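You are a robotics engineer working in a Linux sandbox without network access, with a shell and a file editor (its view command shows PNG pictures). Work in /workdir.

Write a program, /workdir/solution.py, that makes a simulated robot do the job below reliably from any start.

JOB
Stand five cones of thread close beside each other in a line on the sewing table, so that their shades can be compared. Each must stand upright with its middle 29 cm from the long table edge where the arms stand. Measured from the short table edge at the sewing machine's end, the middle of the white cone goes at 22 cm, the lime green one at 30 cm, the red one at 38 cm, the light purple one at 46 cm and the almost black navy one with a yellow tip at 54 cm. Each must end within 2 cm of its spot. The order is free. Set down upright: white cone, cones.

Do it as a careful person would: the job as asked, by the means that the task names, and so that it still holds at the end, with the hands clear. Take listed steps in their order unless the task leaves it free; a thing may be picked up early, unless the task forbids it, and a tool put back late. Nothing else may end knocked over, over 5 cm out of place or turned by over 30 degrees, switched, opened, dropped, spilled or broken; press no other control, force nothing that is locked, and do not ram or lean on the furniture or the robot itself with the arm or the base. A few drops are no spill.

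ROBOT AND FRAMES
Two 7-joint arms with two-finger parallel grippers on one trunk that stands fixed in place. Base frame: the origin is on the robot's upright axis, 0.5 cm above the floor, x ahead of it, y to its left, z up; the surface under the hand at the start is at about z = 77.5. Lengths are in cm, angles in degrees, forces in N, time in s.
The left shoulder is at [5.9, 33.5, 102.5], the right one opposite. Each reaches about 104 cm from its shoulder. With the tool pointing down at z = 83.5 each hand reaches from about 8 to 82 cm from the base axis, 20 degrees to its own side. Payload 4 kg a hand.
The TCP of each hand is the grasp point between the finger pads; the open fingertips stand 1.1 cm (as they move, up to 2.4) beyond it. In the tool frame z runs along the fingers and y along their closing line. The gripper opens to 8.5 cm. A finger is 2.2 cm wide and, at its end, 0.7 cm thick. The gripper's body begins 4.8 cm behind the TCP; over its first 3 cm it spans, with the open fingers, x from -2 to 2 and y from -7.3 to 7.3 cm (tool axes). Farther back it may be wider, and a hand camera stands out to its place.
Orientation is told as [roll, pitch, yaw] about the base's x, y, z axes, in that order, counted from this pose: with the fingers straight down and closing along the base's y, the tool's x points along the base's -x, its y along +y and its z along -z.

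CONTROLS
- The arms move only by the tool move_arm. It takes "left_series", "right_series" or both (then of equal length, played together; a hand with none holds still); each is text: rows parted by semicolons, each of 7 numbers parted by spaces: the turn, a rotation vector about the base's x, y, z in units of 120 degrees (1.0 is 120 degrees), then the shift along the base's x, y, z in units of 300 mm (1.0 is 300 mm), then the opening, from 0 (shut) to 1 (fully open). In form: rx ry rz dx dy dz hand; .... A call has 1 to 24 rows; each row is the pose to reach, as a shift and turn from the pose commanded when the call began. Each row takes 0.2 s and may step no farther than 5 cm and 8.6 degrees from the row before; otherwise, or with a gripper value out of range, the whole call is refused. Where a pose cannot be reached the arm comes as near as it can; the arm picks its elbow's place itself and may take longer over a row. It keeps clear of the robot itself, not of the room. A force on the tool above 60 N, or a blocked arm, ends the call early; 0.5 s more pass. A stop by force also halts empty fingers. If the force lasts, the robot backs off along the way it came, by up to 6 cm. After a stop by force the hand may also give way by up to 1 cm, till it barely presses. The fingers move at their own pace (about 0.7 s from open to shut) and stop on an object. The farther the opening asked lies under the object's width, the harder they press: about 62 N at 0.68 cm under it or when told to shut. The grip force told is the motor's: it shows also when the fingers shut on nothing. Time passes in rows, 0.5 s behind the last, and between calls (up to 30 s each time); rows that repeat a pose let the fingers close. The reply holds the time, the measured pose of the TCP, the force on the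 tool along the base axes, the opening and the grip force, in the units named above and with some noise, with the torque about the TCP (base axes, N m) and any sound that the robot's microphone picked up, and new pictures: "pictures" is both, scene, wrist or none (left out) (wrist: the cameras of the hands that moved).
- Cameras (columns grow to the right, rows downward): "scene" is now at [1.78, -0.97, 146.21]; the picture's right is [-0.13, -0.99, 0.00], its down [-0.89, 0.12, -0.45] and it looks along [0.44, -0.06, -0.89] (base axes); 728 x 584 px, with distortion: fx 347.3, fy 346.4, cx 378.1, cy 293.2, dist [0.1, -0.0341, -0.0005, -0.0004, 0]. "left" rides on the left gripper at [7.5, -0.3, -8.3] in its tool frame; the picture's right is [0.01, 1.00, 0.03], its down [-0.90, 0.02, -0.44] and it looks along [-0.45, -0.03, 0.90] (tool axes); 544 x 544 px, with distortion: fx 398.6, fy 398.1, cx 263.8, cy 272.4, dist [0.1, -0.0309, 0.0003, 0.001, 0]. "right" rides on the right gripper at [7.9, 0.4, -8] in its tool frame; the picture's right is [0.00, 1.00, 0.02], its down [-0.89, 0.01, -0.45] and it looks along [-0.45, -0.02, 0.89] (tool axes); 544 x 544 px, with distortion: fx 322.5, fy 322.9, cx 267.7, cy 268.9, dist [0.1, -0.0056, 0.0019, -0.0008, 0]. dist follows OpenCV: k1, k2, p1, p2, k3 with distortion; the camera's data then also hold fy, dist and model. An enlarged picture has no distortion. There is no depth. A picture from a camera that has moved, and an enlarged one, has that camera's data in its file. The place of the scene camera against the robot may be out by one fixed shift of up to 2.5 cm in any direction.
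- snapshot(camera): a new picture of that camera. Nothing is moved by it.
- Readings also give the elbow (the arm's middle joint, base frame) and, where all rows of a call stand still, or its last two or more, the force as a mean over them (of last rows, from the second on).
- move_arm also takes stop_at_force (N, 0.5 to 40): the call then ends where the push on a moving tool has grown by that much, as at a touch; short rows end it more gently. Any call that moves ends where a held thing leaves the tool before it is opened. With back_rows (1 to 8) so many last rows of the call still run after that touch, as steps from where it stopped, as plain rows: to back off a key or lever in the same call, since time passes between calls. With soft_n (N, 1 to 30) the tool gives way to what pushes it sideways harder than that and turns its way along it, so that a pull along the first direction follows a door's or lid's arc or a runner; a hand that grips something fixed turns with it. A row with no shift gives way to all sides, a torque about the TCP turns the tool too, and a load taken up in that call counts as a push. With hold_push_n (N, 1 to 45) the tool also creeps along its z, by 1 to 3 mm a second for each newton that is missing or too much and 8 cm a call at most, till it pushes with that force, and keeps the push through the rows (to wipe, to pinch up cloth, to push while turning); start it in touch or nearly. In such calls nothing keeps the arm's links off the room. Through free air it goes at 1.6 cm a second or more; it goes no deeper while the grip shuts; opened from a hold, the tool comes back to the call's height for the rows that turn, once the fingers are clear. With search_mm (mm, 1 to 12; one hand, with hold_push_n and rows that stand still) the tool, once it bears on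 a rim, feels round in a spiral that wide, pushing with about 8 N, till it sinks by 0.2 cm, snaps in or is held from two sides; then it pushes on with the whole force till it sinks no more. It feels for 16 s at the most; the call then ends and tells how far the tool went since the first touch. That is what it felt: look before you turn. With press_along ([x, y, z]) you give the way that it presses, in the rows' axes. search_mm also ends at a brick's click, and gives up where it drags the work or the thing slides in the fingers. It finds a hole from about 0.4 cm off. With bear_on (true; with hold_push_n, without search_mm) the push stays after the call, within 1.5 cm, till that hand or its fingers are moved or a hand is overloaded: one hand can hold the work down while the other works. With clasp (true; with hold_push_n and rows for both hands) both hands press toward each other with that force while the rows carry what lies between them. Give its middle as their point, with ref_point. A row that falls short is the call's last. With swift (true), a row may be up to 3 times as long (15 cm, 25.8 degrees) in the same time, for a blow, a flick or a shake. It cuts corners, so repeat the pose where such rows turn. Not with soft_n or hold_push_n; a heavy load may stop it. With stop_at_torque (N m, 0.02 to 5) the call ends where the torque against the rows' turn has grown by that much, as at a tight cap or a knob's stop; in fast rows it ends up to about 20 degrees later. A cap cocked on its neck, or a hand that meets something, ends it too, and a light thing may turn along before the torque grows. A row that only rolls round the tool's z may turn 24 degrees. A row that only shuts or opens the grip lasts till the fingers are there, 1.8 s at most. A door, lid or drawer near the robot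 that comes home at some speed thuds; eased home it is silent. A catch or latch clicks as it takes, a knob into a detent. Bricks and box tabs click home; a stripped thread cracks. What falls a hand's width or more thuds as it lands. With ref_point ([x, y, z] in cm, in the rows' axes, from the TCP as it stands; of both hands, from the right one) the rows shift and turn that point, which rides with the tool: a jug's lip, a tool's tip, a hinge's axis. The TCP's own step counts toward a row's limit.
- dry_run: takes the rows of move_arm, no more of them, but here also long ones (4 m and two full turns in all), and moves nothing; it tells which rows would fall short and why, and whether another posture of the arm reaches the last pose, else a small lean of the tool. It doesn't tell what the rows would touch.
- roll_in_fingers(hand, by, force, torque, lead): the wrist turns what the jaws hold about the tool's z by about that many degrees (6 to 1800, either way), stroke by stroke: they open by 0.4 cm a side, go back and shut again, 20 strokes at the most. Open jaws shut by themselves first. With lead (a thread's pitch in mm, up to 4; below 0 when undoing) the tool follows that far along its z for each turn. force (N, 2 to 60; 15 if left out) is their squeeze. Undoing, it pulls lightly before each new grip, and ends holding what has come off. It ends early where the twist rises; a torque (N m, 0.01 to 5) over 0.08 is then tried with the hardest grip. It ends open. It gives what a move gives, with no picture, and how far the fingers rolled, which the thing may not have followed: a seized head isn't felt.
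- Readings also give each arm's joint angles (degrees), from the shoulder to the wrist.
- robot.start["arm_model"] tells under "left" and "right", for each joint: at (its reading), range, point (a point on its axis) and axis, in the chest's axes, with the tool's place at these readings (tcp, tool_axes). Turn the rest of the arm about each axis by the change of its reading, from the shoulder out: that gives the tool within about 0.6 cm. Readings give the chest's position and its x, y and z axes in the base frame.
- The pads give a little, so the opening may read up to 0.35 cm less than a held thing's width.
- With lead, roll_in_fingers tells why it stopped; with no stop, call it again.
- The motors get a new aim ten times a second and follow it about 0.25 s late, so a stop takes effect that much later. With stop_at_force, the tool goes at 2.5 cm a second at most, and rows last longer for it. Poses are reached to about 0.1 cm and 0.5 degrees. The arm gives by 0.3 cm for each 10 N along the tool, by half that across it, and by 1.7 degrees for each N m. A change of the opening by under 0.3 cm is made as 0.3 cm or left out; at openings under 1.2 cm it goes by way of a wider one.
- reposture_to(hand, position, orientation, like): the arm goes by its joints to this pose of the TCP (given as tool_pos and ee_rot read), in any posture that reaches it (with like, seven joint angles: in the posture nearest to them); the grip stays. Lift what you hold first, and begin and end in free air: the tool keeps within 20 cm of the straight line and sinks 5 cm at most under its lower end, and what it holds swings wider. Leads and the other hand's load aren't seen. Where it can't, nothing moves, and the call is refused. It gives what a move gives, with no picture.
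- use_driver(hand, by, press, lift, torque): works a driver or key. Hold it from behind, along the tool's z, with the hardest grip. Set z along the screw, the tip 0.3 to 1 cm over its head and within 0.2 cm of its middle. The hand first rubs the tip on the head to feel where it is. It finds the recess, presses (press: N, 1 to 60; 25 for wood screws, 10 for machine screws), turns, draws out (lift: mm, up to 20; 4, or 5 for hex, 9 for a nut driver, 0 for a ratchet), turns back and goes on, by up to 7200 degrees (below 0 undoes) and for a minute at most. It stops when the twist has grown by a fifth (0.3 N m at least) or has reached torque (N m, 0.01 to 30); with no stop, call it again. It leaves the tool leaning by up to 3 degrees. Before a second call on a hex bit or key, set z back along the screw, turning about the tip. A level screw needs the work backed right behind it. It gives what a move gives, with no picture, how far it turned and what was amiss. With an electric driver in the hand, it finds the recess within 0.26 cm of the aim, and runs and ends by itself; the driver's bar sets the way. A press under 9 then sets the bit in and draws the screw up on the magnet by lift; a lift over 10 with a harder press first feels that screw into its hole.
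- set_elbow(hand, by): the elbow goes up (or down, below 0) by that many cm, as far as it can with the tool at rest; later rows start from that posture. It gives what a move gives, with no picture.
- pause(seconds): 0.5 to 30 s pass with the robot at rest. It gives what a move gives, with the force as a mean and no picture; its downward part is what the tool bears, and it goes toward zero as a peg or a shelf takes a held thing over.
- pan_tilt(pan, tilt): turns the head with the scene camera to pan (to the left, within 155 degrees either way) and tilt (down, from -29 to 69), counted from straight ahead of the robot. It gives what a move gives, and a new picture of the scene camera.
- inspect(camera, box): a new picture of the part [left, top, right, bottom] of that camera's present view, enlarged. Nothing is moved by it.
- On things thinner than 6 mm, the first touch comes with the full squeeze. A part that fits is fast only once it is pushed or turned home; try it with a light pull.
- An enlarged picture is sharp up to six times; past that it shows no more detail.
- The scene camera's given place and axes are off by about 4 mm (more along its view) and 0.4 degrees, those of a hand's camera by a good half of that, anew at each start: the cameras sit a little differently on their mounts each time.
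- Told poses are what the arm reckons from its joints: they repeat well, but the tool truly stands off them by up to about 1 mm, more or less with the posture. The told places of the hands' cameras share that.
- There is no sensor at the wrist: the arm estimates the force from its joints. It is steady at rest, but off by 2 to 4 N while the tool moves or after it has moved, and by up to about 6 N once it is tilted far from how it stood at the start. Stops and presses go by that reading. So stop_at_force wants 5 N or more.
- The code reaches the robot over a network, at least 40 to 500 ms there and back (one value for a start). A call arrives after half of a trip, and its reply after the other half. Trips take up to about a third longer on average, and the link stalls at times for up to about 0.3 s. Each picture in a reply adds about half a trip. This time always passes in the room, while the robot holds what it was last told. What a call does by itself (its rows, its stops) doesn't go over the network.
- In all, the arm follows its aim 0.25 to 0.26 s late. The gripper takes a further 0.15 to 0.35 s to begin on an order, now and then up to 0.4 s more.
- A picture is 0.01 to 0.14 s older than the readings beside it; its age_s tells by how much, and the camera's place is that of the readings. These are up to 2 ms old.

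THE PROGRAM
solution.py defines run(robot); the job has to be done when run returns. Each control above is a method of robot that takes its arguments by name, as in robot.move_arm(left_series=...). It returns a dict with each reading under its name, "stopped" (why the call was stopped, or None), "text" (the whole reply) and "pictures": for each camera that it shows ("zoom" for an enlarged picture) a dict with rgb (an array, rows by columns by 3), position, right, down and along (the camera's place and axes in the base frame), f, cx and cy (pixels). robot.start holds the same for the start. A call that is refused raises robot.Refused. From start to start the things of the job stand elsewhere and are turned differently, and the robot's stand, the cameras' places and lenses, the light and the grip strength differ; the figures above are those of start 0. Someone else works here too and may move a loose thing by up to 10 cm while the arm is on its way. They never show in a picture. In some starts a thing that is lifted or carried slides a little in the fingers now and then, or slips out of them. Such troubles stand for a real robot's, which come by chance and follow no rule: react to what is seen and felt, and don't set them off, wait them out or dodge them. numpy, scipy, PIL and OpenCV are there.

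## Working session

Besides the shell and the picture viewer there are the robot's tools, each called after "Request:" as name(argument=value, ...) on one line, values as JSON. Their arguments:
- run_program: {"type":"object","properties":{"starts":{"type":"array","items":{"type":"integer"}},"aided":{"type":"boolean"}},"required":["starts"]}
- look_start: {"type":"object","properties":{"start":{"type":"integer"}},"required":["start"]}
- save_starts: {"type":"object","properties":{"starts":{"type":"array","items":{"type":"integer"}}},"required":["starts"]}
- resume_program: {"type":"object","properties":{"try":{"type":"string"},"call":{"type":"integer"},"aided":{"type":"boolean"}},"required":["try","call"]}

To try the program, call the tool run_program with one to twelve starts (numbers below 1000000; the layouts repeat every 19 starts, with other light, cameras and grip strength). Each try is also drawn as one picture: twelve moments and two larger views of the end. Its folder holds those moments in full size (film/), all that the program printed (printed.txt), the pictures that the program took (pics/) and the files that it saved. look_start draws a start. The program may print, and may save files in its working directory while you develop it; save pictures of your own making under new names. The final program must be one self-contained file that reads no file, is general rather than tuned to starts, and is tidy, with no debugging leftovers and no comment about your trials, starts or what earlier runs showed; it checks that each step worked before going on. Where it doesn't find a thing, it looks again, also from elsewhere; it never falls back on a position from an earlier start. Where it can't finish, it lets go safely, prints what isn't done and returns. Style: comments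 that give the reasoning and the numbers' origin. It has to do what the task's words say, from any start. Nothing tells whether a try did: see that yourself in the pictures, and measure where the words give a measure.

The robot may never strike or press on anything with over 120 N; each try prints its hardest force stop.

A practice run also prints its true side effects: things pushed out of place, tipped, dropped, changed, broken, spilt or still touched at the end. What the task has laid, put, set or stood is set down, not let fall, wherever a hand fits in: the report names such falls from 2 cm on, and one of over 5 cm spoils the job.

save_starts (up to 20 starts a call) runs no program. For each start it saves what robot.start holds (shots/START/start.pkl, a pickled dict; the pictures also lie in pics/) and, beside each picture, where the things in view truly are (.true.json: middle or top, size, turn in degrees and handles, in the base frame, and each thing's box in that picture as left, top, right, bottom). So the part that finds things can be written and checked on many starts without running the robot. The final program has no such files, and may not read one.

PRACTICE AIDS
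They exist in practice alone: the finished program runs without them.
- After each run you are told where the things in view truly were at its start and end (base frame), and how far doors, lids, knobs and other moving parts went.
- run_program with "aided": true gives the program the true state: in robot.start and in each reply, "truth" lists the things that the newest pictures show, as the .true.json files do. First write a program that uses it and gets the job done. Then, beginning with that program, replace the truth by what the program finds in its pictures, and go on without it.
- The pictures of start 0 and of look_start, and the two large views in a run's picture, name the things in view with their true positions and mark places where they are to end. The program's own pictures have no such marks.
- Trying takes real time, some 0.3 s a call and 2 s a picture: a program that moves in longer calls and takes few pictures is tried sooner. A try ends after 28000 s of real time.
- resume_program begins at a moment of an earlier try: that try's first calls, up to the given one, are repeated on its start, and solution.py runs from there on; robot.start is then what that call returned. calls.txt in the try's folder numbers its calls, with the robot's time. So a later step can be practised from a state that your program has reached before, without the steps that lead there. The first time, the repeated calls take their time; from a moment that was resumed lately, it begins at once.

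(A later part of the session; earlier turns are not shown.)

View /workdir/runs/016_start50910/film.png

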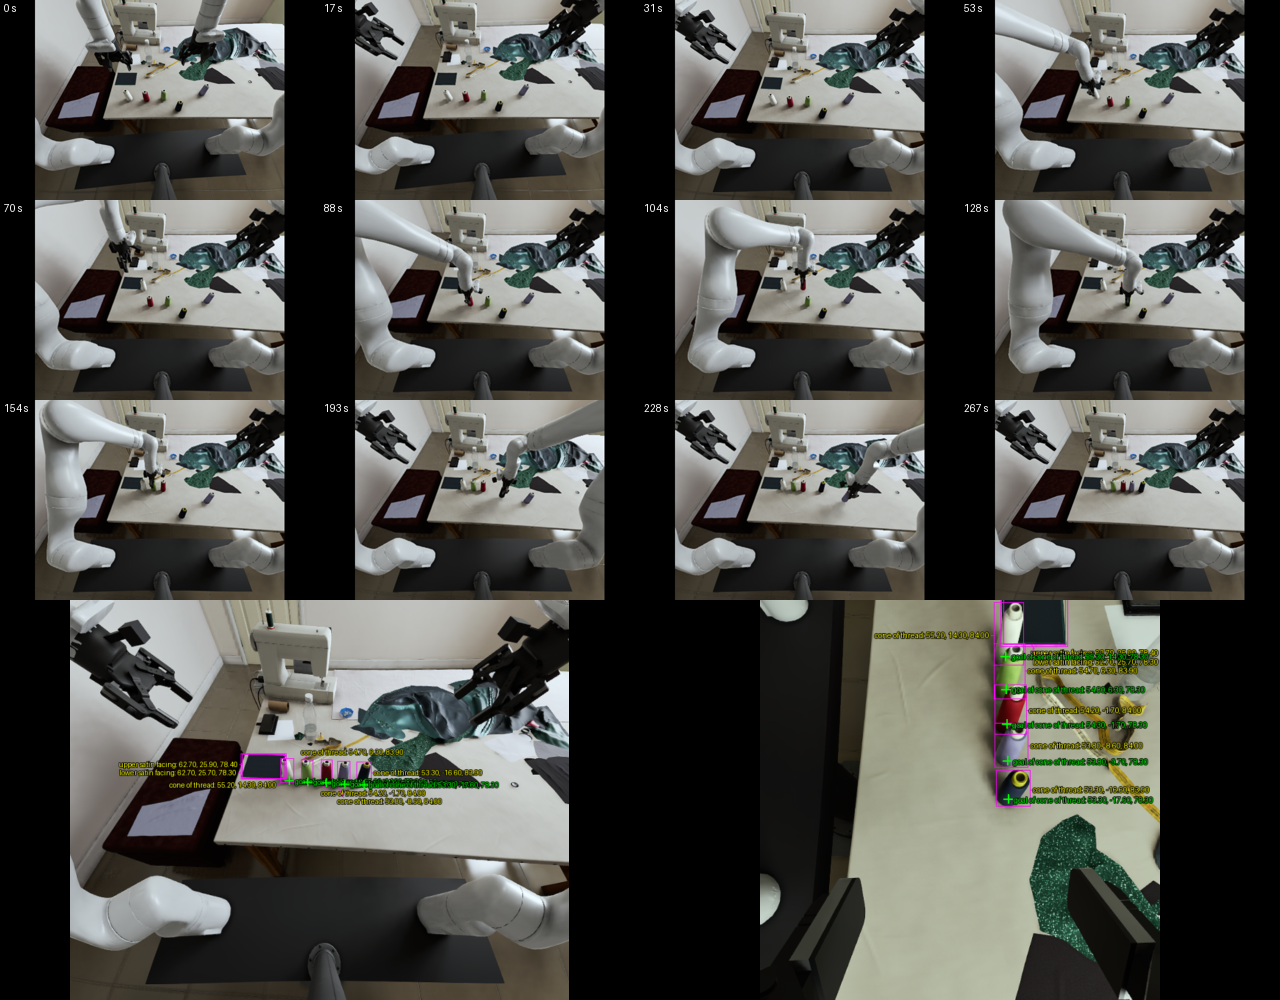

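```bash
cd /workdir; sed -n 400,760p solution.py
```

```text
        if len(lines) > 1 and np.linalg.eigvalsh(sum(across))[0] > 0.015:
            point = np.linalg.solve(sum(across), sum(m @ origin for m, (origin, _) in zip(across, lines)))
            # Lines that miss each other mean the cone was moved in between.
            if max(np.linalg.norm(m @ (point - origin)) for m, (origin, _) in zip(across, lines)) < 0.8:
                levels.append(point[2])
    return np.median(levels) if len(levels) >= 2 else None


# ---------------------------------------------------------------------------------------------- the table

class Table:
    """The table's frame: from its near corner at the sewing machine's end, along the long edge and inward."""

    def __init__(self, corner, inward):
        self.corner, self.z = corner, corner[2]
        self.inward, self.along = inward, np.cross(inward, UP)
        self.heading = np.degrees(np.arctan2(inward[1], inward[0]))

    def point(self, along, inward):
        return self.corner + along * self.along + inward * self.inward

    def depth(self, points):
        return (points - self.corner) @ self.inward

    def carries(self, points):
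        """Whether points lie over the part of the table that the hands may work on."""
        return ((points - self.corner) @ self.along > 0) & (self.depth(points) > 0) & (self.depth(points) < CLEAR_DEPTH)


def edge_points(view, z, axis, sign):
    """Points where, going along a base axis in the sense of sign, something darker gives way to the table."""
    step, reach = 0.15, 5
    points, plan, seen = view.plan_view(view.log - np.log(view.table_colour + 20), z, step)
    level = cv2.GaussianBlur(plan[..., 2], (0, 0), 1.0)     # blue: floor and bench are brownish

    def ahead(image, count):
        return np.roll(image, -sign * count, axis)

    slope = ahead(level, 1) - ahead(level, -1)
    table_like = (np.ptp(plan, axis=2) < 0.2) & (level > -0.6)
    found = (ahead(level, reach) - ahead(level, -reach) > 0.3) & ahead(seen, reach) & ahead(seen, -reach)
    for count in (1, 2, 3):
        found &= (slope >= ahead(slope, count)) & (slope >= ahead(slope, -count)) & ahead(table_like, count * reach)
    return points[found]


def find_table(views, z):
    """The table from pictures of its two edges, or None if they don't show them meeting in a corner."""
    sets = []
    for axis, sign in ((0, 1), (1, -1)):
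        points = [edge_points(view, z, axis, sign) for view in views]
        # A camera's error grows with its distance.
        weights = [np.linalg.norm(p - view.origin, axis=1) ** -2 for p, view in zip(points, views)]
        sets.append((np.concatenate(points), np.concatenate(weights)))
    (long_points, long_weights), (short_points, short_weights) = sets
    if min(len(long_points), len(short_points)) < 100:
        return None
    band = 0.7      # the cameras disagree by up to that much

    def densest(offsets):
        offsets = np.sort(offsets)
        counts = np.searchsorted(offsets, offsets + band) - np.arange(len(offsets))
        return counts.max(), offsets[counts.argmax()] + band / 2

    # The robot faces the long edge, which is the longest straight run of such points.
    inward = max((np.array([np.cos(a), np.sin(a), 0]) for a in np.radians(np.arange(-20, 20, 0.25))),
                 key=lambda normal: densest(long_points @ normal)[0])
    on_long = np.abs(long_points @ inward - densest(long_points @ inward)[1]) < band
    slope, x0 = np.polyfit(long_points[on_long, 1], long_points[on_long, 0], 1, w=long_weights[on_long] ** 0.5)
    inward = unit(np.array([1, -slope, 0]))
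    along = np.cross(inward, UP)
    foot = x0 * inward[0] * inward
    # The short edge is square to it, at a place where the long one runs on to one side but not to the other.
    runs = np.sort(long_points[on_long] @ along)
    offsets, depths = short_points @ along, (short_points - foot) @ inward
    before, after = (np.searchsorted(runs, offsets + k + 5) - np.searchsorted(runs, offsets + k) for k in (-6.5, 0))
    possible = (after > 20) & (before < after / 4) & (depths > 0)
    if np.ptp(runs) < 40 or not possible.any():
        return None
    on_short = (np.abs(offsets - densest(offsets[possible])[1]) < band) & (depths > 0)
    # It has to show all the way from the corner, at 7 points to the cm in each picture.
    if np.histogram(depths[on_short], (0, 5, 10, 15))[0].min() < 15:
        return None
    return Table(foot + np.average(offsets[on_short], weights=short_weights[on_short]) * along + z * UP, inward)


# ---------------------------------------------------------------------------------------------- poses and room

def mirrored(pose, hand):
    return np.array(pose, float) * [1, SIDE[hand], 1, SIDE[hand], 1, SIDE[hand]]


def rotation(poses):
    """The turn of poses from 'fingers down, closing along y'."""
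    lean = np.concatenate([poses[..., 3:5], np.zeros_like(poses[..., 5:])], -1)
    return Rotation.from_rotvec(lean, degrees=True) * Rotation.from_rotvec(poses[..., 5:] * UP, degrees=True)


def tool_axes(poses):
    """The tool's x, y and z as columns."""
    return rotation(poses).as_matrix() * [-1, 1, -1]


def turn_between(a, b):
    """The shortest turn that takes the direction a to the direction b."""
    normal = np.cross(a, b)
    return Rotation.from_rotvec(unit(normal) * np.arctan2(np.linalg.norm(normal), a @ b))


def make_pose(position, turn, near_spin):
    """The pose with that position and turn whose spin lies within half a turn of near_spin."""
    lean = turn_between(UP, turn.apply(UP))
    spin = (lean.inv() * turn).as_rotvec(degrees=True)[2]
    return np.r_[position, lean.as_rotvec(degrees=True)[:2], near_spin + (spin - near_spin + 180) % 360 - 180]


def shifted(pose, shift):
    return pose + np.r_[shift, 0, 0, 0]


def backed_off(pose):
    return shifted(pose, -BACK_OFF * tool_axes(pose)[:, 2])


def steps(path, step, turn_step):
    """Poses along a path, from after its first pose on, at most step and turn_step apart."""
    poses = []
    for a, b in zip(path, path[1:]):
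        turn = np.linalg.norm(b[3:5] - a[3:5]) + abs(b[5] - a[5])
        count = int(np.ceil(max(np.linalg.norm(b[:3] - a[:3]) / step, turn / turn_step, 1)))
        poses.extend(a + (b - a) * k / count for k in range(1, count + 1))
    return np.array(poses)


def resting_pose(pose, cone, goal, spin_by=0.0):
    """The pose that brings a cone, now held at pose, to where goal is, spun on by spin_by."""
    turn = Rotation.from_rotvec(spin_by * UP, degrees=True) * turn_between(cone.axis, goal.axis)
    return make_pose(goal.middle + turn.apply(pose[:3] - cone.middle), turn * rotation(pose), pose[5] + spin_by)


def carried(cone, pose, new_pose):
    """Where a cone that is held at pose is once the hand is at new_pose."""
    turn = rotation(new_pose) * rotation(pose).inv()
    return cone._replace(middle=new_pose[:3] + turn.apply(cone.middle - pose[:3]), axis=turn.apply(cone.axis))


def cone_spheres(cone):
    """A cone as rows of x, y, z and radius."""
    heights = np.array([2.0, 3.7, 5.4, 7.1, 8.8, 10.4])
    return np.c_[cone.middle + (heights[:, None] - LENGTH / 2) * cone.axis, [*radius_at(heights[:-1]), 1.3]]


def hand_spheres(gap):
    """The hand in tool axes, by the gripper's given measures: pads, finger links, knuckles, the housing on the
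    wrist (all on both sides), then the camera, the body and the wrist."""
    pad = gap / 2 + 0.1
    paired = [(0, pad, 0.9, 1.1), (0, pad + 0.2, -0.9, 1.2), (0, pad + 1.1, -3.2, 1.7), (0, 5.3, -6.5, 2.1),
              (0, 2, -6.8, 2.1), (5.5, 2.5, -15, 3)]
    single = [(7.8, 0, -8.8, 2.3), (0, 0, -10, 4.7), (0, 0, -15, 4.7), (0, 0, -22, 5), (0, 0, -30, 5.5)]
    return np.array(paired + [(x, -y, z, r) for x, y, z, r in paired] + single)


def grips(cone, hand, table):
    """Ways to take a cone, as (cost, pose). The hand leans only about its closing line, so the pads always
    lie flat on the winding."""
    usual = table.heading + 90 * SIDE[hand]
    if stands(cone):
        position = cone.middle + UP * (GRIP_HEIGHT - LENGTH / 2)
        for spin_by in (0, -25, 25, -50, 50, -75, 75, 100):
            for lean in (0, -20, 20):
                spin = usual + SIDE[hand] * spin_by
                turn = Rotation.from_euler("yz", [lean, spin], degrees=True)
                yield abs(spin_by) / 10 + abs(lean), make_pose(position, turn, spin)
        return
    # A lying cone is taken near its centre of mass with the hand leaning over its tip; once the cone stands,
    # the hand leans the other way by the rest of the right angle. Grips that lean less only serve to lay it
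    # elsewhere. The TCP stays high enough for the pads' corners, which reach 2.4 cm below it, to clear the table.
    heading = np.degrees(np.arctan2(cone.axis[1], cone.axis[0]))
    for height in (6.3, 4.8):
        position = (cone.middle + (height - LENGTH / 2) * cone.axis) * [1, 1, 0] + (table.z + 2.9) * UP
        for lean in (45, 35, 25, 5, -20):
            for flip in (0, 180):
                turn = Rotation.from_euler("zyz", [flip, lean, heading], degrees=True)
                pose = make_pose(position, turn, 150 * SIDE[hand])
                yield (45 - lean) / 3 + (6.3 - height) * 6 + abs(pose[5] - usual) / 30, pose


# ---------------------------------------------------------------------------------------------- the arms

class Arm:
    """One arm with its gripper and camera. Every move is checked against the readings."""

    def __init__(self, robot, hand):
        self.robot, self.hand = robot, hand
        self.reading = robot.start
        self.opening = 1.0
        model = robot.start["arm_model"][hand]
        shoulder, elbow, wrist = (np.array(model["point"][k]) for k in (1, 3, 5))
        self.shoulder = shoulder + robot.start["chest position"]
        self.links = [np.linalg.norm(d) for d in (elbow - shoulder, wrist - elbow, model["tcp"] - wrist)]

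    @property
    def pose(self):
        turn = Rotation.from_euler("xyz", self.reading[self.hand + "_ee_rot"], degrees=True)
        # In the posture used here the last joint allows spins from about -30 to 330 (right hand: mirrored).
        return make_pose(self.reading[self.hand + "_tool_pos"], turn, 150 * SIDE[self.hand])

    @property
    def gap(self):
        return self.reading[self.hand + "_finger_gap"]

    @property
    def holds(self):
        """Whether the shut fingers have any part of a cone between them, be it only the tip."""
        return self.opening == 0 and self.gap > R_TIP

    def view(self):
        return View(self.robot.snapshot(camera=self.hand)["pictures"][self.hand])

    def is_at(self, pose):
        turned = np.degrees((rotation(pose) * rotation(self.pose).inv()).magnitude())
        return np.linalg.norm(pose[:3] - self.pose[:3]) < 0.5 and turned < 2.5

    def series(self, poses):
        turns = (rotation(poses) * rotation(self.pose).inv()).as_rotvec(degrees=True) / 120
        rows = np.c_[turns, (poses[:, :3] - self.pose[:3]) / 30, np.full(len(poses), self.opening)]
        return {self.hand + "_series": "; ".join(" ".join(f"{v:.5f}" for v in row) for row in rows)}

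    def drive(self, pose, step, **options):
        """Goes straight toward a pose by rows of step cm. Tells whether it got there without a stop."""
        poses = steps([self.pose, pose], step, 7.5)
        for rows in np.array_split(poses, int(np.ceil(len(poses) / 22))):
            self.reading = self.robot.move_arm(**self.series(rows), **options)
            if self.reading["stopped"] or "out of reach" in self.reading["text"]:
                break
        return not self.reading["stopped"] and self.is_at(pose)

    def go(self, pose, step=3.5, **options):
        # One more try takes up what is left when the arm was still settling.
        if not self.drive(pose, step, **options) and (self.reading["stopped"] or not self.drive(pose, step, **options)):
            raise Mishap(self.reading["stopped"] or f"the {self.hand} hand fell short")

    def set_gap(self, gap):
        self.opening = gap / FULL_GAP
        self.reading = self.robot.move_arm(**{self.hand + "_series": f"0 0 0 0 0 0 {self.opening:.3f}"})

    def reposture(self, pose):
        """Goes by the joints to a pose high over the table, in the posture from which the table is best reached."""
        if self.is_at(pose):
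            return
        request = dict(hand=self.hand, position=pose[:3].tolist(), like=list(POSTURE),
                       orientation=rotation(pose).as_euler("xyz", degrees=True).tolist())
        try:
            self.reading = self.robot.reposture_to(**request)
        except self.robot.Refused:
            self.drive(pose, 3.5)

    def view_from(self, pose):
        """A picture from one of the left hand's poses, mirrored for the right; the hand ends at its look pose."""
        self.reposture(mirrored(pose, self.hand))
        self.robot.pause(seconds=0.5)       # a picture is older than its camera's place, so the arm must be still
        view = self.view()
        self.reposture(mirrored(LOOK_POSE, self.hand))
        return view

    def suits(self, pose):
        """A quick estimate of whether the arm, elbow up, reaches a pose with room at its joints."""
        upper, fore, hand = self.links
        pointing = tool_axes(pose)[:, 2]
        to_wrist = pose[:3] - hand * pointing - self.shoulder
        span, ahead = np.linalg.norm(to_wrist), unit(to_wrist)
        # The elbow is at its end at 24 to 27 cm, by the posture; the wrist bends by 117 degrees at most.
        # A hand that leans by over 70 degrees would bring the forearm down among the cones.
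        if not 29 < span < upper + fore - 2 or -pointing[2] < np.cos(np.radians(70)):
            return False
        part = (upper ** 2 - fore ** 2 + span ** 2) / (2 * span)
        to_elbow = part * ahead + np.sqrt(upper ** 2 - part ** 2) * unit(UP - ahead[2] * ahead)
        return unit(to_wrist - to_elbow) @ pointing > np.cos(np.radians(110))

    def reaches(self, path):
        """Whether the arm can follow a path from where it is."""
        poses = steps([self.pose, *path], 100, 60)
        try:
            return "every row is in reach" in self.robot.dry_run(**self.series(poses))["text"]
        except self.robot.Refused:
            return False


# ---------------------------------------------------------------------------------------------- the job

class Job:
    def __init__(self, robot):
        self.robot = robot
        self.arms = {hand: Arm(robot, hand) for hand in SIDE}
        self.table = None
        self.scene_box, self.scene_shift = None, np.zeros(3)
        self.cones = {}         # by colour, as last seen
        self.overview = {}      # the same by the last overview alone
        self.checked = {}       # by colour, a cone as an overview saw it and as the close look after it did
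        self.mirages = []       # what the overview took for lying cones and a close look didn't
        self.failed = []        # plans that ended in a mishap

    # ---- looking

    def measure_table(self):
        """Finds the table's height and edges with the hand cameras, from more places if need be."""
        for arm in self.arms.values():
            arm.drive(shifted(arm.pose, UP * max(0, EDGE_POSE[2] + 3 - arm.pose[2])), 3.5)
        z = 78.0    # the job's figure, within about 1 cm; it only serves to recognise the tips
        sightings = []
        for count, pose in enumerate((EDGE_POSE, LOOK_POSE, *SEARCH_POSES), 1):
            for arm in self.arms.values():
                view = arm.view_from(pose)
                sightings.append((view, standing_cones(view, z)))
            # From the third pose on, both hands have seen the same cones, and so their sight lines cross widely.
            level = tip_height(sightings) if count >= 3 else None
            if level is not None and abs(level - LENGTH - z) < 3:
                self.table = find_table([view for view, _ in sightings], level - LENGTH)
                if self.table:
                    return
        raise Mishap("the table's height and edges weren't found")

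    def aim_scene_camera(self):
        """Frames the work. The camera's told place may be 2.5 cm out, so it is shifted till it sees the tips
        where the hand cameras do."""
        whole = View(self.robot.pan_tilt(pan=0, tilt=58)["pictures"]["scene"])
        corners = [self.table.point(along, inward) + UP * height
                   for along in (0, 88) for inward in (0, 40) for height in (0, LENGTH)]
        pixels = np.clip(whole.project(np.array(corners)), 0, whole.size - 1)
        self.scene_box = [int(v) for v in (*pixels.min(0), *pixels.max(0))]
        cones, view = self.cones_in([arm.view() for arm in self.arms.values()]), self.scene_view()
        matrix, vector = 0.02 * np.eye(3), np.zeros(3)      # the small prior settles the shift along the view
        for colour, seen in standing_cones(view, self.table.z).items():
            # A slanting view makes up to 5 cm of that shift; a cone that is farther off was moved meanwhile.
            if colour in cones and apart(seen.middle, cones[colour].middle) < 5:
                ray = unit(seen.middle + UP * LENGTH / 2 - view.origin)
                across = np.eye(3) - np.outer(ray, ray)
                matrix += across
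                vector += across @ (cones[colour].middle - seen.middle)
        self.scene_shift = np.linalg.solve(matrix, vector)

    def scene_view(self):
        """The scene camera's picture of the work, enlarged so that the tips' holes show."""
        return View(self.robot.inspect(camera="scene", box=self.scene_box)["pictures"]["zoom"], self.scene_shift)

    def cones_in(self, views, wanted=()):
        """The standing cones in pictures, by colour. Wanted ones that don't surely stand are sought lying too."""
        seen = defaultdict(list)
        for view in views:
            for colour, cone in standing_cones(view, self.table.z).items():
                if self.table.carries(cone.middle):
                    seen[colour].append(cone)
        standing = {colour: consensus(cones) for colour, cones in seen.items()}
        doubtful = [c for c in wanted if c not in standing or standing[c].match < GOOD_MATCH * min(len(views), 2)]
        for view in views if doubtful else ():
            for colour, cone in lying_cones(view, self.table, [*standing.values(), *self.mirages]).items():
                if colour in doubtful:
                    seen[colour].append(cone)
        return {colour: consensus(cones) for colour, cones in seen.items()}

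    def survey(self):
```

```bash
cd /workdir; sed -n 760,1075p solution.py
```

```text
    def survey(self):
        """Finds all cones afresh, from other places too if some don't show from the look poses."""
        found = self.cones_in([self.scene_view()] + [arm.view() for arm in self.arms.values()], SPOT_ALONG)
        for pose, arm in product(SEARCH_POSES, self.arms.values()):
            missing = set(SPOT_ALONG) - set(found)
            if missing:
                found = {**self.cones_in([arm.view_from(pose)], missing), **found}
        self.overview, self.cones = found, dict(found)
        # A close look knows better, and holds as long as the overview shows no change.
        for colour, (roughly, closely) in self.checked.items():
            if colour in found and apart(found[colour].middle, roughly.middle) < 0.3:
                self.cones[colour] = closely

    def look_closely(self, arm, colour):
        """Updates the cones under a hand and returns the one of that colour, which has to be where it was seen."""
        expected, seen = self.cones[colour], self.cones_in([arm.view()], [colour])
        self.cones.update(seen)
        self.checked.pop(colour, None)
        cone = seen.get(colour)
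        if cone and colour in self.overview:
            self.checked[colour] = self.overview[colour], cone
        if not cone or stands(cone) != stands(expected) or apart(cone.middle, expected.middle) > 2:
            if not stands(expected):
                self.mirages.append(expected)
            raise Mishap(f"the {colour} cone isn't where it was seen")
        return cone

    # ---- planning

    def spot(self, colour):
        return self.table.point(SPOT_ALONG[colour], SPOT_INWARD)

    def on_spot(self, colour):
        cone = self.cones[colour]
        return stands(cone) and apart(cone.middle, self.spot(colour)) < ON_SPOT

    def obstacles(self, colour):
        return np.reshape([cone_spheres(cone) for other, cone in self.cones.items() if other != colour], (-1, 4))

    def room_at(self, colour, points):
        """How far points are from the axes of the other cones, as seen from above."""
        return apart(points[..., None, :], self.obstacles(colour)).min(-1, initial=np.inf)

    def clearance(self, colour, path, gap, grip=None):
        """The least room along a path between the hand, with the cone if it is held as at grip, and the other
        cones. Negative also if the hand would come near the table or low over its far part."""
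        spheres = hand_spheres(gap)
        bulky = np.flatnonzero(spheres[:, 3] > 2)
        if grip is not None:
            held = cone_spheres(self.cones[colour])
            spheres = np.r_[spheres, np.c_[(held[:, :3] - grip[:3]) @ tool_axes(grip), held[:, 3]]]
        poses = steps([path[0], *path], 1.0, 6)
        centres = poses[:, None, :3] + spheres[:, :3] @ np.swapaxes(tool_axes(poses), 1, 2)
        radii = spheres[:, 3]
        over_table = centres[..., 2] - radii - self.table.z
        too_far = (self.table.depth(centres) + radii > CLEAR_DEPTH) & (over_table < FREE_HEIGHT - 5)
        if over_table[:, bulky].min() < CLEARANCE or too_far.any():
            return -1.0
        others = self.obstacles(colour)
        distances = np.linalg.norm(centres[:, :, None] - others[:, :3], axis=-1)
        return (distances - radii[:, None] - others[:, 3]).min(initial=np.inf)

    def ways(self, colour, start, end):
        """Lists of places that lead from start to end round the other cones, the roomy and short ones first."""
        vias = [np.r_[self.table.point(along, inward)[:2], start[2]]
                for along in range(6, 84, 3) for inward in range(5, 35, 3)]
        before = end - 8 * self.table.inward     # from here a cone enters the line squarely
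        ways = []
        for group in ([[start, end]], [[start, before, end]], [[start, via, end] for via in vias],
                      [[start, via, before, end] for via in vias]):
            corners = np.array(group)
            points = np.concatenate([corners[:, :-1] + t * np.diff(corners, axis=1) for t in np.linspace(0, 1, 20)], 1)
            # Two cones touch at 4.4 cm between their axes; more than twice the clearance is no gain.
            tightness = np.maximum(2 * R_LOW + 2 * CLEARANCE - self.room_at(colour, points), 0)
            length = apart(corners[:, 1:], corners[:, :-1]).sum(1)
            cost = length + 10 * tightness.max(1) + 20 * tightness.mean(1) + 2 * corners.shape[1]
            ways += [(cost[k], corners[k]) for k in np.argsort(cost)[:3]]
        return [way for _, way in sorted(ways, key=lambda way: way[0])]

    def route(self, colour, grip, rest):
        """The poses from a grip to just over its resting pose, or None if there is no room."""
        cone = self.cones[colour]
        end = np.r_[carried(cone, grip, rest).middle[:2], cone.middle[2]]
        lift = CARRY_LIFT * UP
        # Cones that stand close at either end can't be given more room than they have.
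        wanted = min(CLEARANCE, *(self.clearance(colour, [pose], 2 * R_LOW, grip) - 0.3 for pose in (grip, rest)))
        for way in self.ways(colour, cone.middle, end):
            if stands(cone):
                spins = np.linspace(0, rest[5] - grip[5], len(way))
                path = [resting_pose(grip, cone, cone._replace(middle=via + lift), s) for via, s in zip(way, spins)]
            else:
                # It is carried as it lies and turned over its place, where the foot swings down within the lift.
                path = [shifted(grip, via - cone.middle + lift) for via in way] + [shifted(rest, lift)]
            if self.clearance(colour, [grip, *path], 2 * R_LOW, grip) > max(wanted, -0.5):
                return path
        return None

    def approach(self, grip):
        """The poses before a grip: the hand takes its lean and spin above all cones, then comes straight down."""
        near = backed_off(grip)
        return [shifted(near, UP * max(0, self.table.z + GRIP_HEIGHT + BACK_OFF - near[2])), near]

    def plan(self, colour, goals):
        """The easiest way to bring a cone to one of the goals (earlier ones preferred), or None."""
        cone = self.cones[colour]

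        def access_cost(arm, pose):
            """What it costs to get the open fingers to a pose or away from it; infinite where they can't."""
            path = [*self.approach(pose), pose]
            room = self.clearance(colour, path, WORK_GAP) if all(arm.suits(p) for p in path[:-1]) else -1
            return 30 * max(CLEARANCE - room, 0) + apart(pose, arm.shoulder) / 4 if room > 0.3 else np.inf

        def retry_cost(arm, grip):
            """What went wrong once may do so again, so other grips get their turn."""
            return 10 * sum(old.arm is arm and (abs(old.grip - grip) < (2, 2, 2, 5, 5, 5)).all() for old in self.failed)

        options = []
        for arm in self.arms.values():
            takes = [(cost + access_cost(arm, grip) + retry_cost(arm, grip), grip)
                     for cost, grip in grips(cone, arm.hand, self.table)]
            for cost, grip in sorted((take for take in takes if take[0] < np.inf), key=lambda take: take[0])[:8]:
                for (rank, goal), spin_by in product(enumerate(goals), (0, -25, 25, -50, 50, -90, 90, -135, 135)):
                    rest = resting_pose(grip, cone, goal, spin_by)
                    if -10 < SIDE[arm.hand] * rest[5] < 310:
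                        # A cone that is laid down should point along the line: a hand can lean both ways there.
                        askew = abs(carried(cone, grip, rest).axis @ self.table.inward)
                        total = cost + 3 * rank + abs(spin_by) / 12 + 40 * askew + access_cost(arm, rest)
                        options.append((total, Plan(colour, arm, grip, rest, goal)))
        for total, plan in sorted(options, key=lambda option: option[0])[:80]:
            path = self.route(colour, plan.grip, plan.rest) if total < np.inf else None
            start, end = [*self.approach(plan.grip), plan.grip], [plan.rest, backed_off(plan.rest)]
            if path and plan.arm.reaches(start + path + end):
                return plan
        return None

    def free_places(self, colour, near):
        """Bare places in front of the line with room all round, nearest to a point first."""
        places = [self.table.point(along, inward) for along in range(12, 70, 6) for inward in (9, 14, 19)]
        return sorted((p for p in places if self.room_at(colour, p) > HAND_ROOM), key=lambda p: apart(p, near))

    def blockers(self, colour):
        """The cones that keep one from its spot: those on the spot, and lying ones that it would wall in."""
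        return [other for other, cone in self.cones.items() if other != colour
                and apart(self.spot(colour), cone_spheres(cone)).min()
                < (2 * R_LOW + CLEARANCE if stands(cone) else HAND_ROOM)]

    def next_move(self, todo):
        """The next plan, or None: lying cones first, then short ways, and making room when nothing else goes."""
        todo = sorted(todo, key=lambda c: (stands(self.cones[c]), apart(self.cones[c].middle, self.spot(c))))
        ready = [c for c in todo if not stands(self.cones[c]) or not self.blockers(c)]
        for colour in ready:
            cone = self.cones[colour]
            places = [self.spot(colour)] if stands(cone) else self.free_places(colour, cone.middle)[:6]
            plan = self.plan(colour, [standing_on(place) for place in places])
            if plan:
                return plan
        # A cone goes aside as it is: a ready one to where the other hand reaches it or a hand has room to lean,
        # else one that takes up another's spot, else one that hems in any of those.
        stuck = ready + [blocker for colour in todo for blocker in self.blockers(colour)]
        hemming = [other for colour in stuck for other, cone in self.cones.items()
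                   if apart(self.cones[colour].middle, cone_spheres(cone)).min() < HAND_ROOM]
        for colour in dict.fromkeys(stuck + hemming):
            cone = self.cones[colour]
            places = [p for p in self.free_places(colour, self.spot(colour)) if apart(p, cone.middle) > 5][:6]
            plan = self.plan(colour, [cone._replace(middle=np.r_[place[:2], cone.middle[2]]) for place in places])
            if plan:
                return plan
        return None

    # ---- acting

    def inspect_lying(self, colour):
        """Which end is the tip is only sure from close above."""
        middle = self.cones[colour].middle
        arm = min(self.arms.values(), key=lambda a: abs(apart(a.shoulder, middle) - 40))
        # The camera rides 7.5 cm to the inner side of the hand; this puts the cone nearly under it.
        arm.go(mirrored((0, 3, 20, -12, 0, 90), arm.hand) + np.r_[middle[:2], self.table.z, 0, 0, 0])
        self.look_closely(arm, colour)
        self.withdraw(arm)

    def take(self, plan):
        """Grips a cone after a look from just above and another with the fingers round it. Returns it as it is
        held, or None if the close look finds it on its spot after all."""
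        colour, arm, expected = plan.colour, plan.arm, self.cones[plan.colour]
        arm.opening = WORK_GAP / FULL_GAP
        arm.go(self.approach(plan.grip)[0])
        cone = self.look_closely(arm, colour) if stands(expected) else expected
        # The overview had it off its spot, so the close look has to say otherwise by a clear margin.
        if stands(cone) and max(apart(c.middle, self.spot(colour)) for c in (cone, plan.goal)) < 0.7 * ON_SPOT:
            return None
        self.checked.pop(colour, None)
        grip = shifted(plan.grip, cone.middle - expected.middle)
        if self.clearance(colour, [backed_off(grip), grip], WORK_GAP) < 0:
            raise Mishap(f"another cone is now too near the {colour} one")
        arm.go(backed_off(grip))
        arm.go(grip, stop_at_force=8)       # twice the drift of the force reading
        closing = tool_axes(arm.pose)[:, 1]
        if stands(cone):
            seen = fit(arm.view(), cone.middle, cone.axis, 0.3 * np.eye(3))
        else:
            # Along its own length a lying cone is only well measured from this near.
            seen = fit(arm.view(), cone.middle, cone.axis, [0.6 * cone.axis, 0.3 * closing, 0.3 * UP], [0.03 * UP])
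            slide = np.clip((seen.middle - cone.middle) @ cone.axis, -1, 1)
            cone = cone._replace(middle=cone.middle + slide * cone.axis)
        if seen.match < GOOD_MATCH or apart(seen.middle, cone.middle) > 1.0:
            raise Mishap(f"the {colour} cone isn't between the fingers")
        arm.set_gap(0)
        if not HELD_GAP[0] < arm.gap < HELD_GAP[1]:
            raise Mishap(f"the fingers didn't close on the {colour} cone")
        # The pads have drawn the cone to their middle.
        return cone._replace(middle=cone.middle - closing * ((cone.middle - arm.pose[:3]) @ closing))

    def carry(self, plan, cone):
        """Carries a gripped cone to just over its goal."""
        colour, arm = plan.colour, plan.arm
        grip, gap, at_grip = arm.pose, arm.gap, arm.view()
        # Someone may have moved another cone since the overview.
        self.cones.update(self.cones_in([self.scene_view()] + [a.view() for a in self.arms.values() if a is not arm]))
        self.cones[colour] = cone
        rest = resting_pose(grip, cone, plan.goal, plan.rest[5] - resting_pose(grip, cone, plan.goal)[5])
        path, leaving = self.route(colour, grip, rest), [rest, backed_off(rest)]
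        if not path or self.clearance(colour, leaving, WORK_GAP) < 0 or not arm.reaches(path + leaving):
            raise Mishap(f"the way for the {colour} cone is no longer free")
        for pose in steps([grip, *path], CHECK_STEP, 30):
            arm.go(pose, step=CHECK_STEP / 2, stop_at_force=12)     # twice the drift of a hand that tilts
            # The winding tapers by too little for the gap to tell any but a long slide; the camera tells all.
            if gap - arm.gap > 2 * TAPER * CARRY_LIFT or slide_in_fingers(at_grip, arm.view(), cone) > MAX_SLIDE:
                raise Mishap(f"the {colour} cone slipped in the fingers")

    def set_down(self, arm, cone):
        """Lowers a held cone until the table bears it."""
        spheres = cone_spheres(cone)
        z = arm.pose[2] - (spheres[:, 2] - spheres[:, 3]).min() + self.table.z
        # The force reading drifts by up to 4 N, so a stop well above z is tested once more, and harder.
        for force in (6, 10):
            arm.drive(shifted(arm.pose, UP * (z - 1.5 - arm.pose[2])), 3.5, stop_at_force=force)
            if arm.pose[2] < z + 0.3 or not arm.holds:
                return

    def withdraw(self, arm):
        """Lets go, backs out along the fingers, rises over everything and returns to the look pose."""
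        look = mirrored(LOOK_POSE, arm.hand)
        if arm.opening == 0:
            arm.set_gap(WORK_GAP)
        if arm.pose[2] < self.table.z + LENGTH + 4:
            arm.drive(backed_off(arm.pose), 2.5)
        for height, share in ((GRIP_HEIGHT + BACK_OFF, 0), (FREE_HEIGHT, 0.3)):
            if arm.pose[2] < self.table.z + height - 1:
                toward_look = share * (look - arm.pose)[:3] * [1, 1, 0]
                higher = shifted(arm.pose, toward_look + UP * (self.table.z + height - arm.pose[2]))
                # Where a joint's end keeps a leaning hand from rising, it straightens up as it goes.
                if not arm.drive(higher, 3.5):
                    arm.drive(higher * [1, 1, 1, 0, 0, 1], 3.5)
        if arm.opening < 1:
            arm.set_gap(FULL_GAP)
        arm.reposture(look)

    def move(self, plan):
        cone = self.take(plan)
        if cone is None:
            return
        grip = plan.arm.pose
        try:
            self.carry(plan, cone)
        finally:
            # If the carrying ended early, the cone is set down where it is rather than let fall.
            if plan.arm.holds:
                self.set_down(plan.arm, carried(cone, grip, plan.arm.pose))

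    def work(self):
        """Rounds of looking and moving one cone, until a look shows all five on their spots."""
        self.measure_table()
        self.aim_scene_camera()
        for rounds_left in range(MAX_ROUNDS, -1, -1):
            self.survey()
            todo = [colour for colour in self.cones if not self.on_spot(colour)]
            if not todo or not rounds_left:
                return
            plan = None
            try:
                for colour in [c for c in todo if not stands(self.cones[c])]:
                    self.inspect_lying(colour)
                plan = self.next_move(todo)
                if plan is None:
                    return
                self.move(plan)
            except (Mishap, self.robot.Refused) as trouble:
                print(f"Looking again: {trouble}")
                if plan:
                    self.failed.append(plan)
            finally:
                for arm in self.arms.values():
                    self.withdraw(arm)

    def report(self):
        for colour in SPOT_ALONG:
            cone = self.cones.get(colour)
            if cone is None:
                print(f"Not done: the {colour} cone wasn't found.")
            elif not stands(cone):
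                print(f"Not done: the {colour} cone lies on the table.")
            else:
                verdict = "Done" if self.on_spot(colour) else "Not done"
                off = apart(cone.middle, self.spot(colour))
                print(f"{verdict}: the {colour} cone stands {off:.1f} cm from its spot.")


def run(robot):
    job = Job(robot)
    try:
        job.work()
    except (Mishap, robot.Refused) as trouble:
        print(f"Stopped: {trouble}")
    job.report()
```

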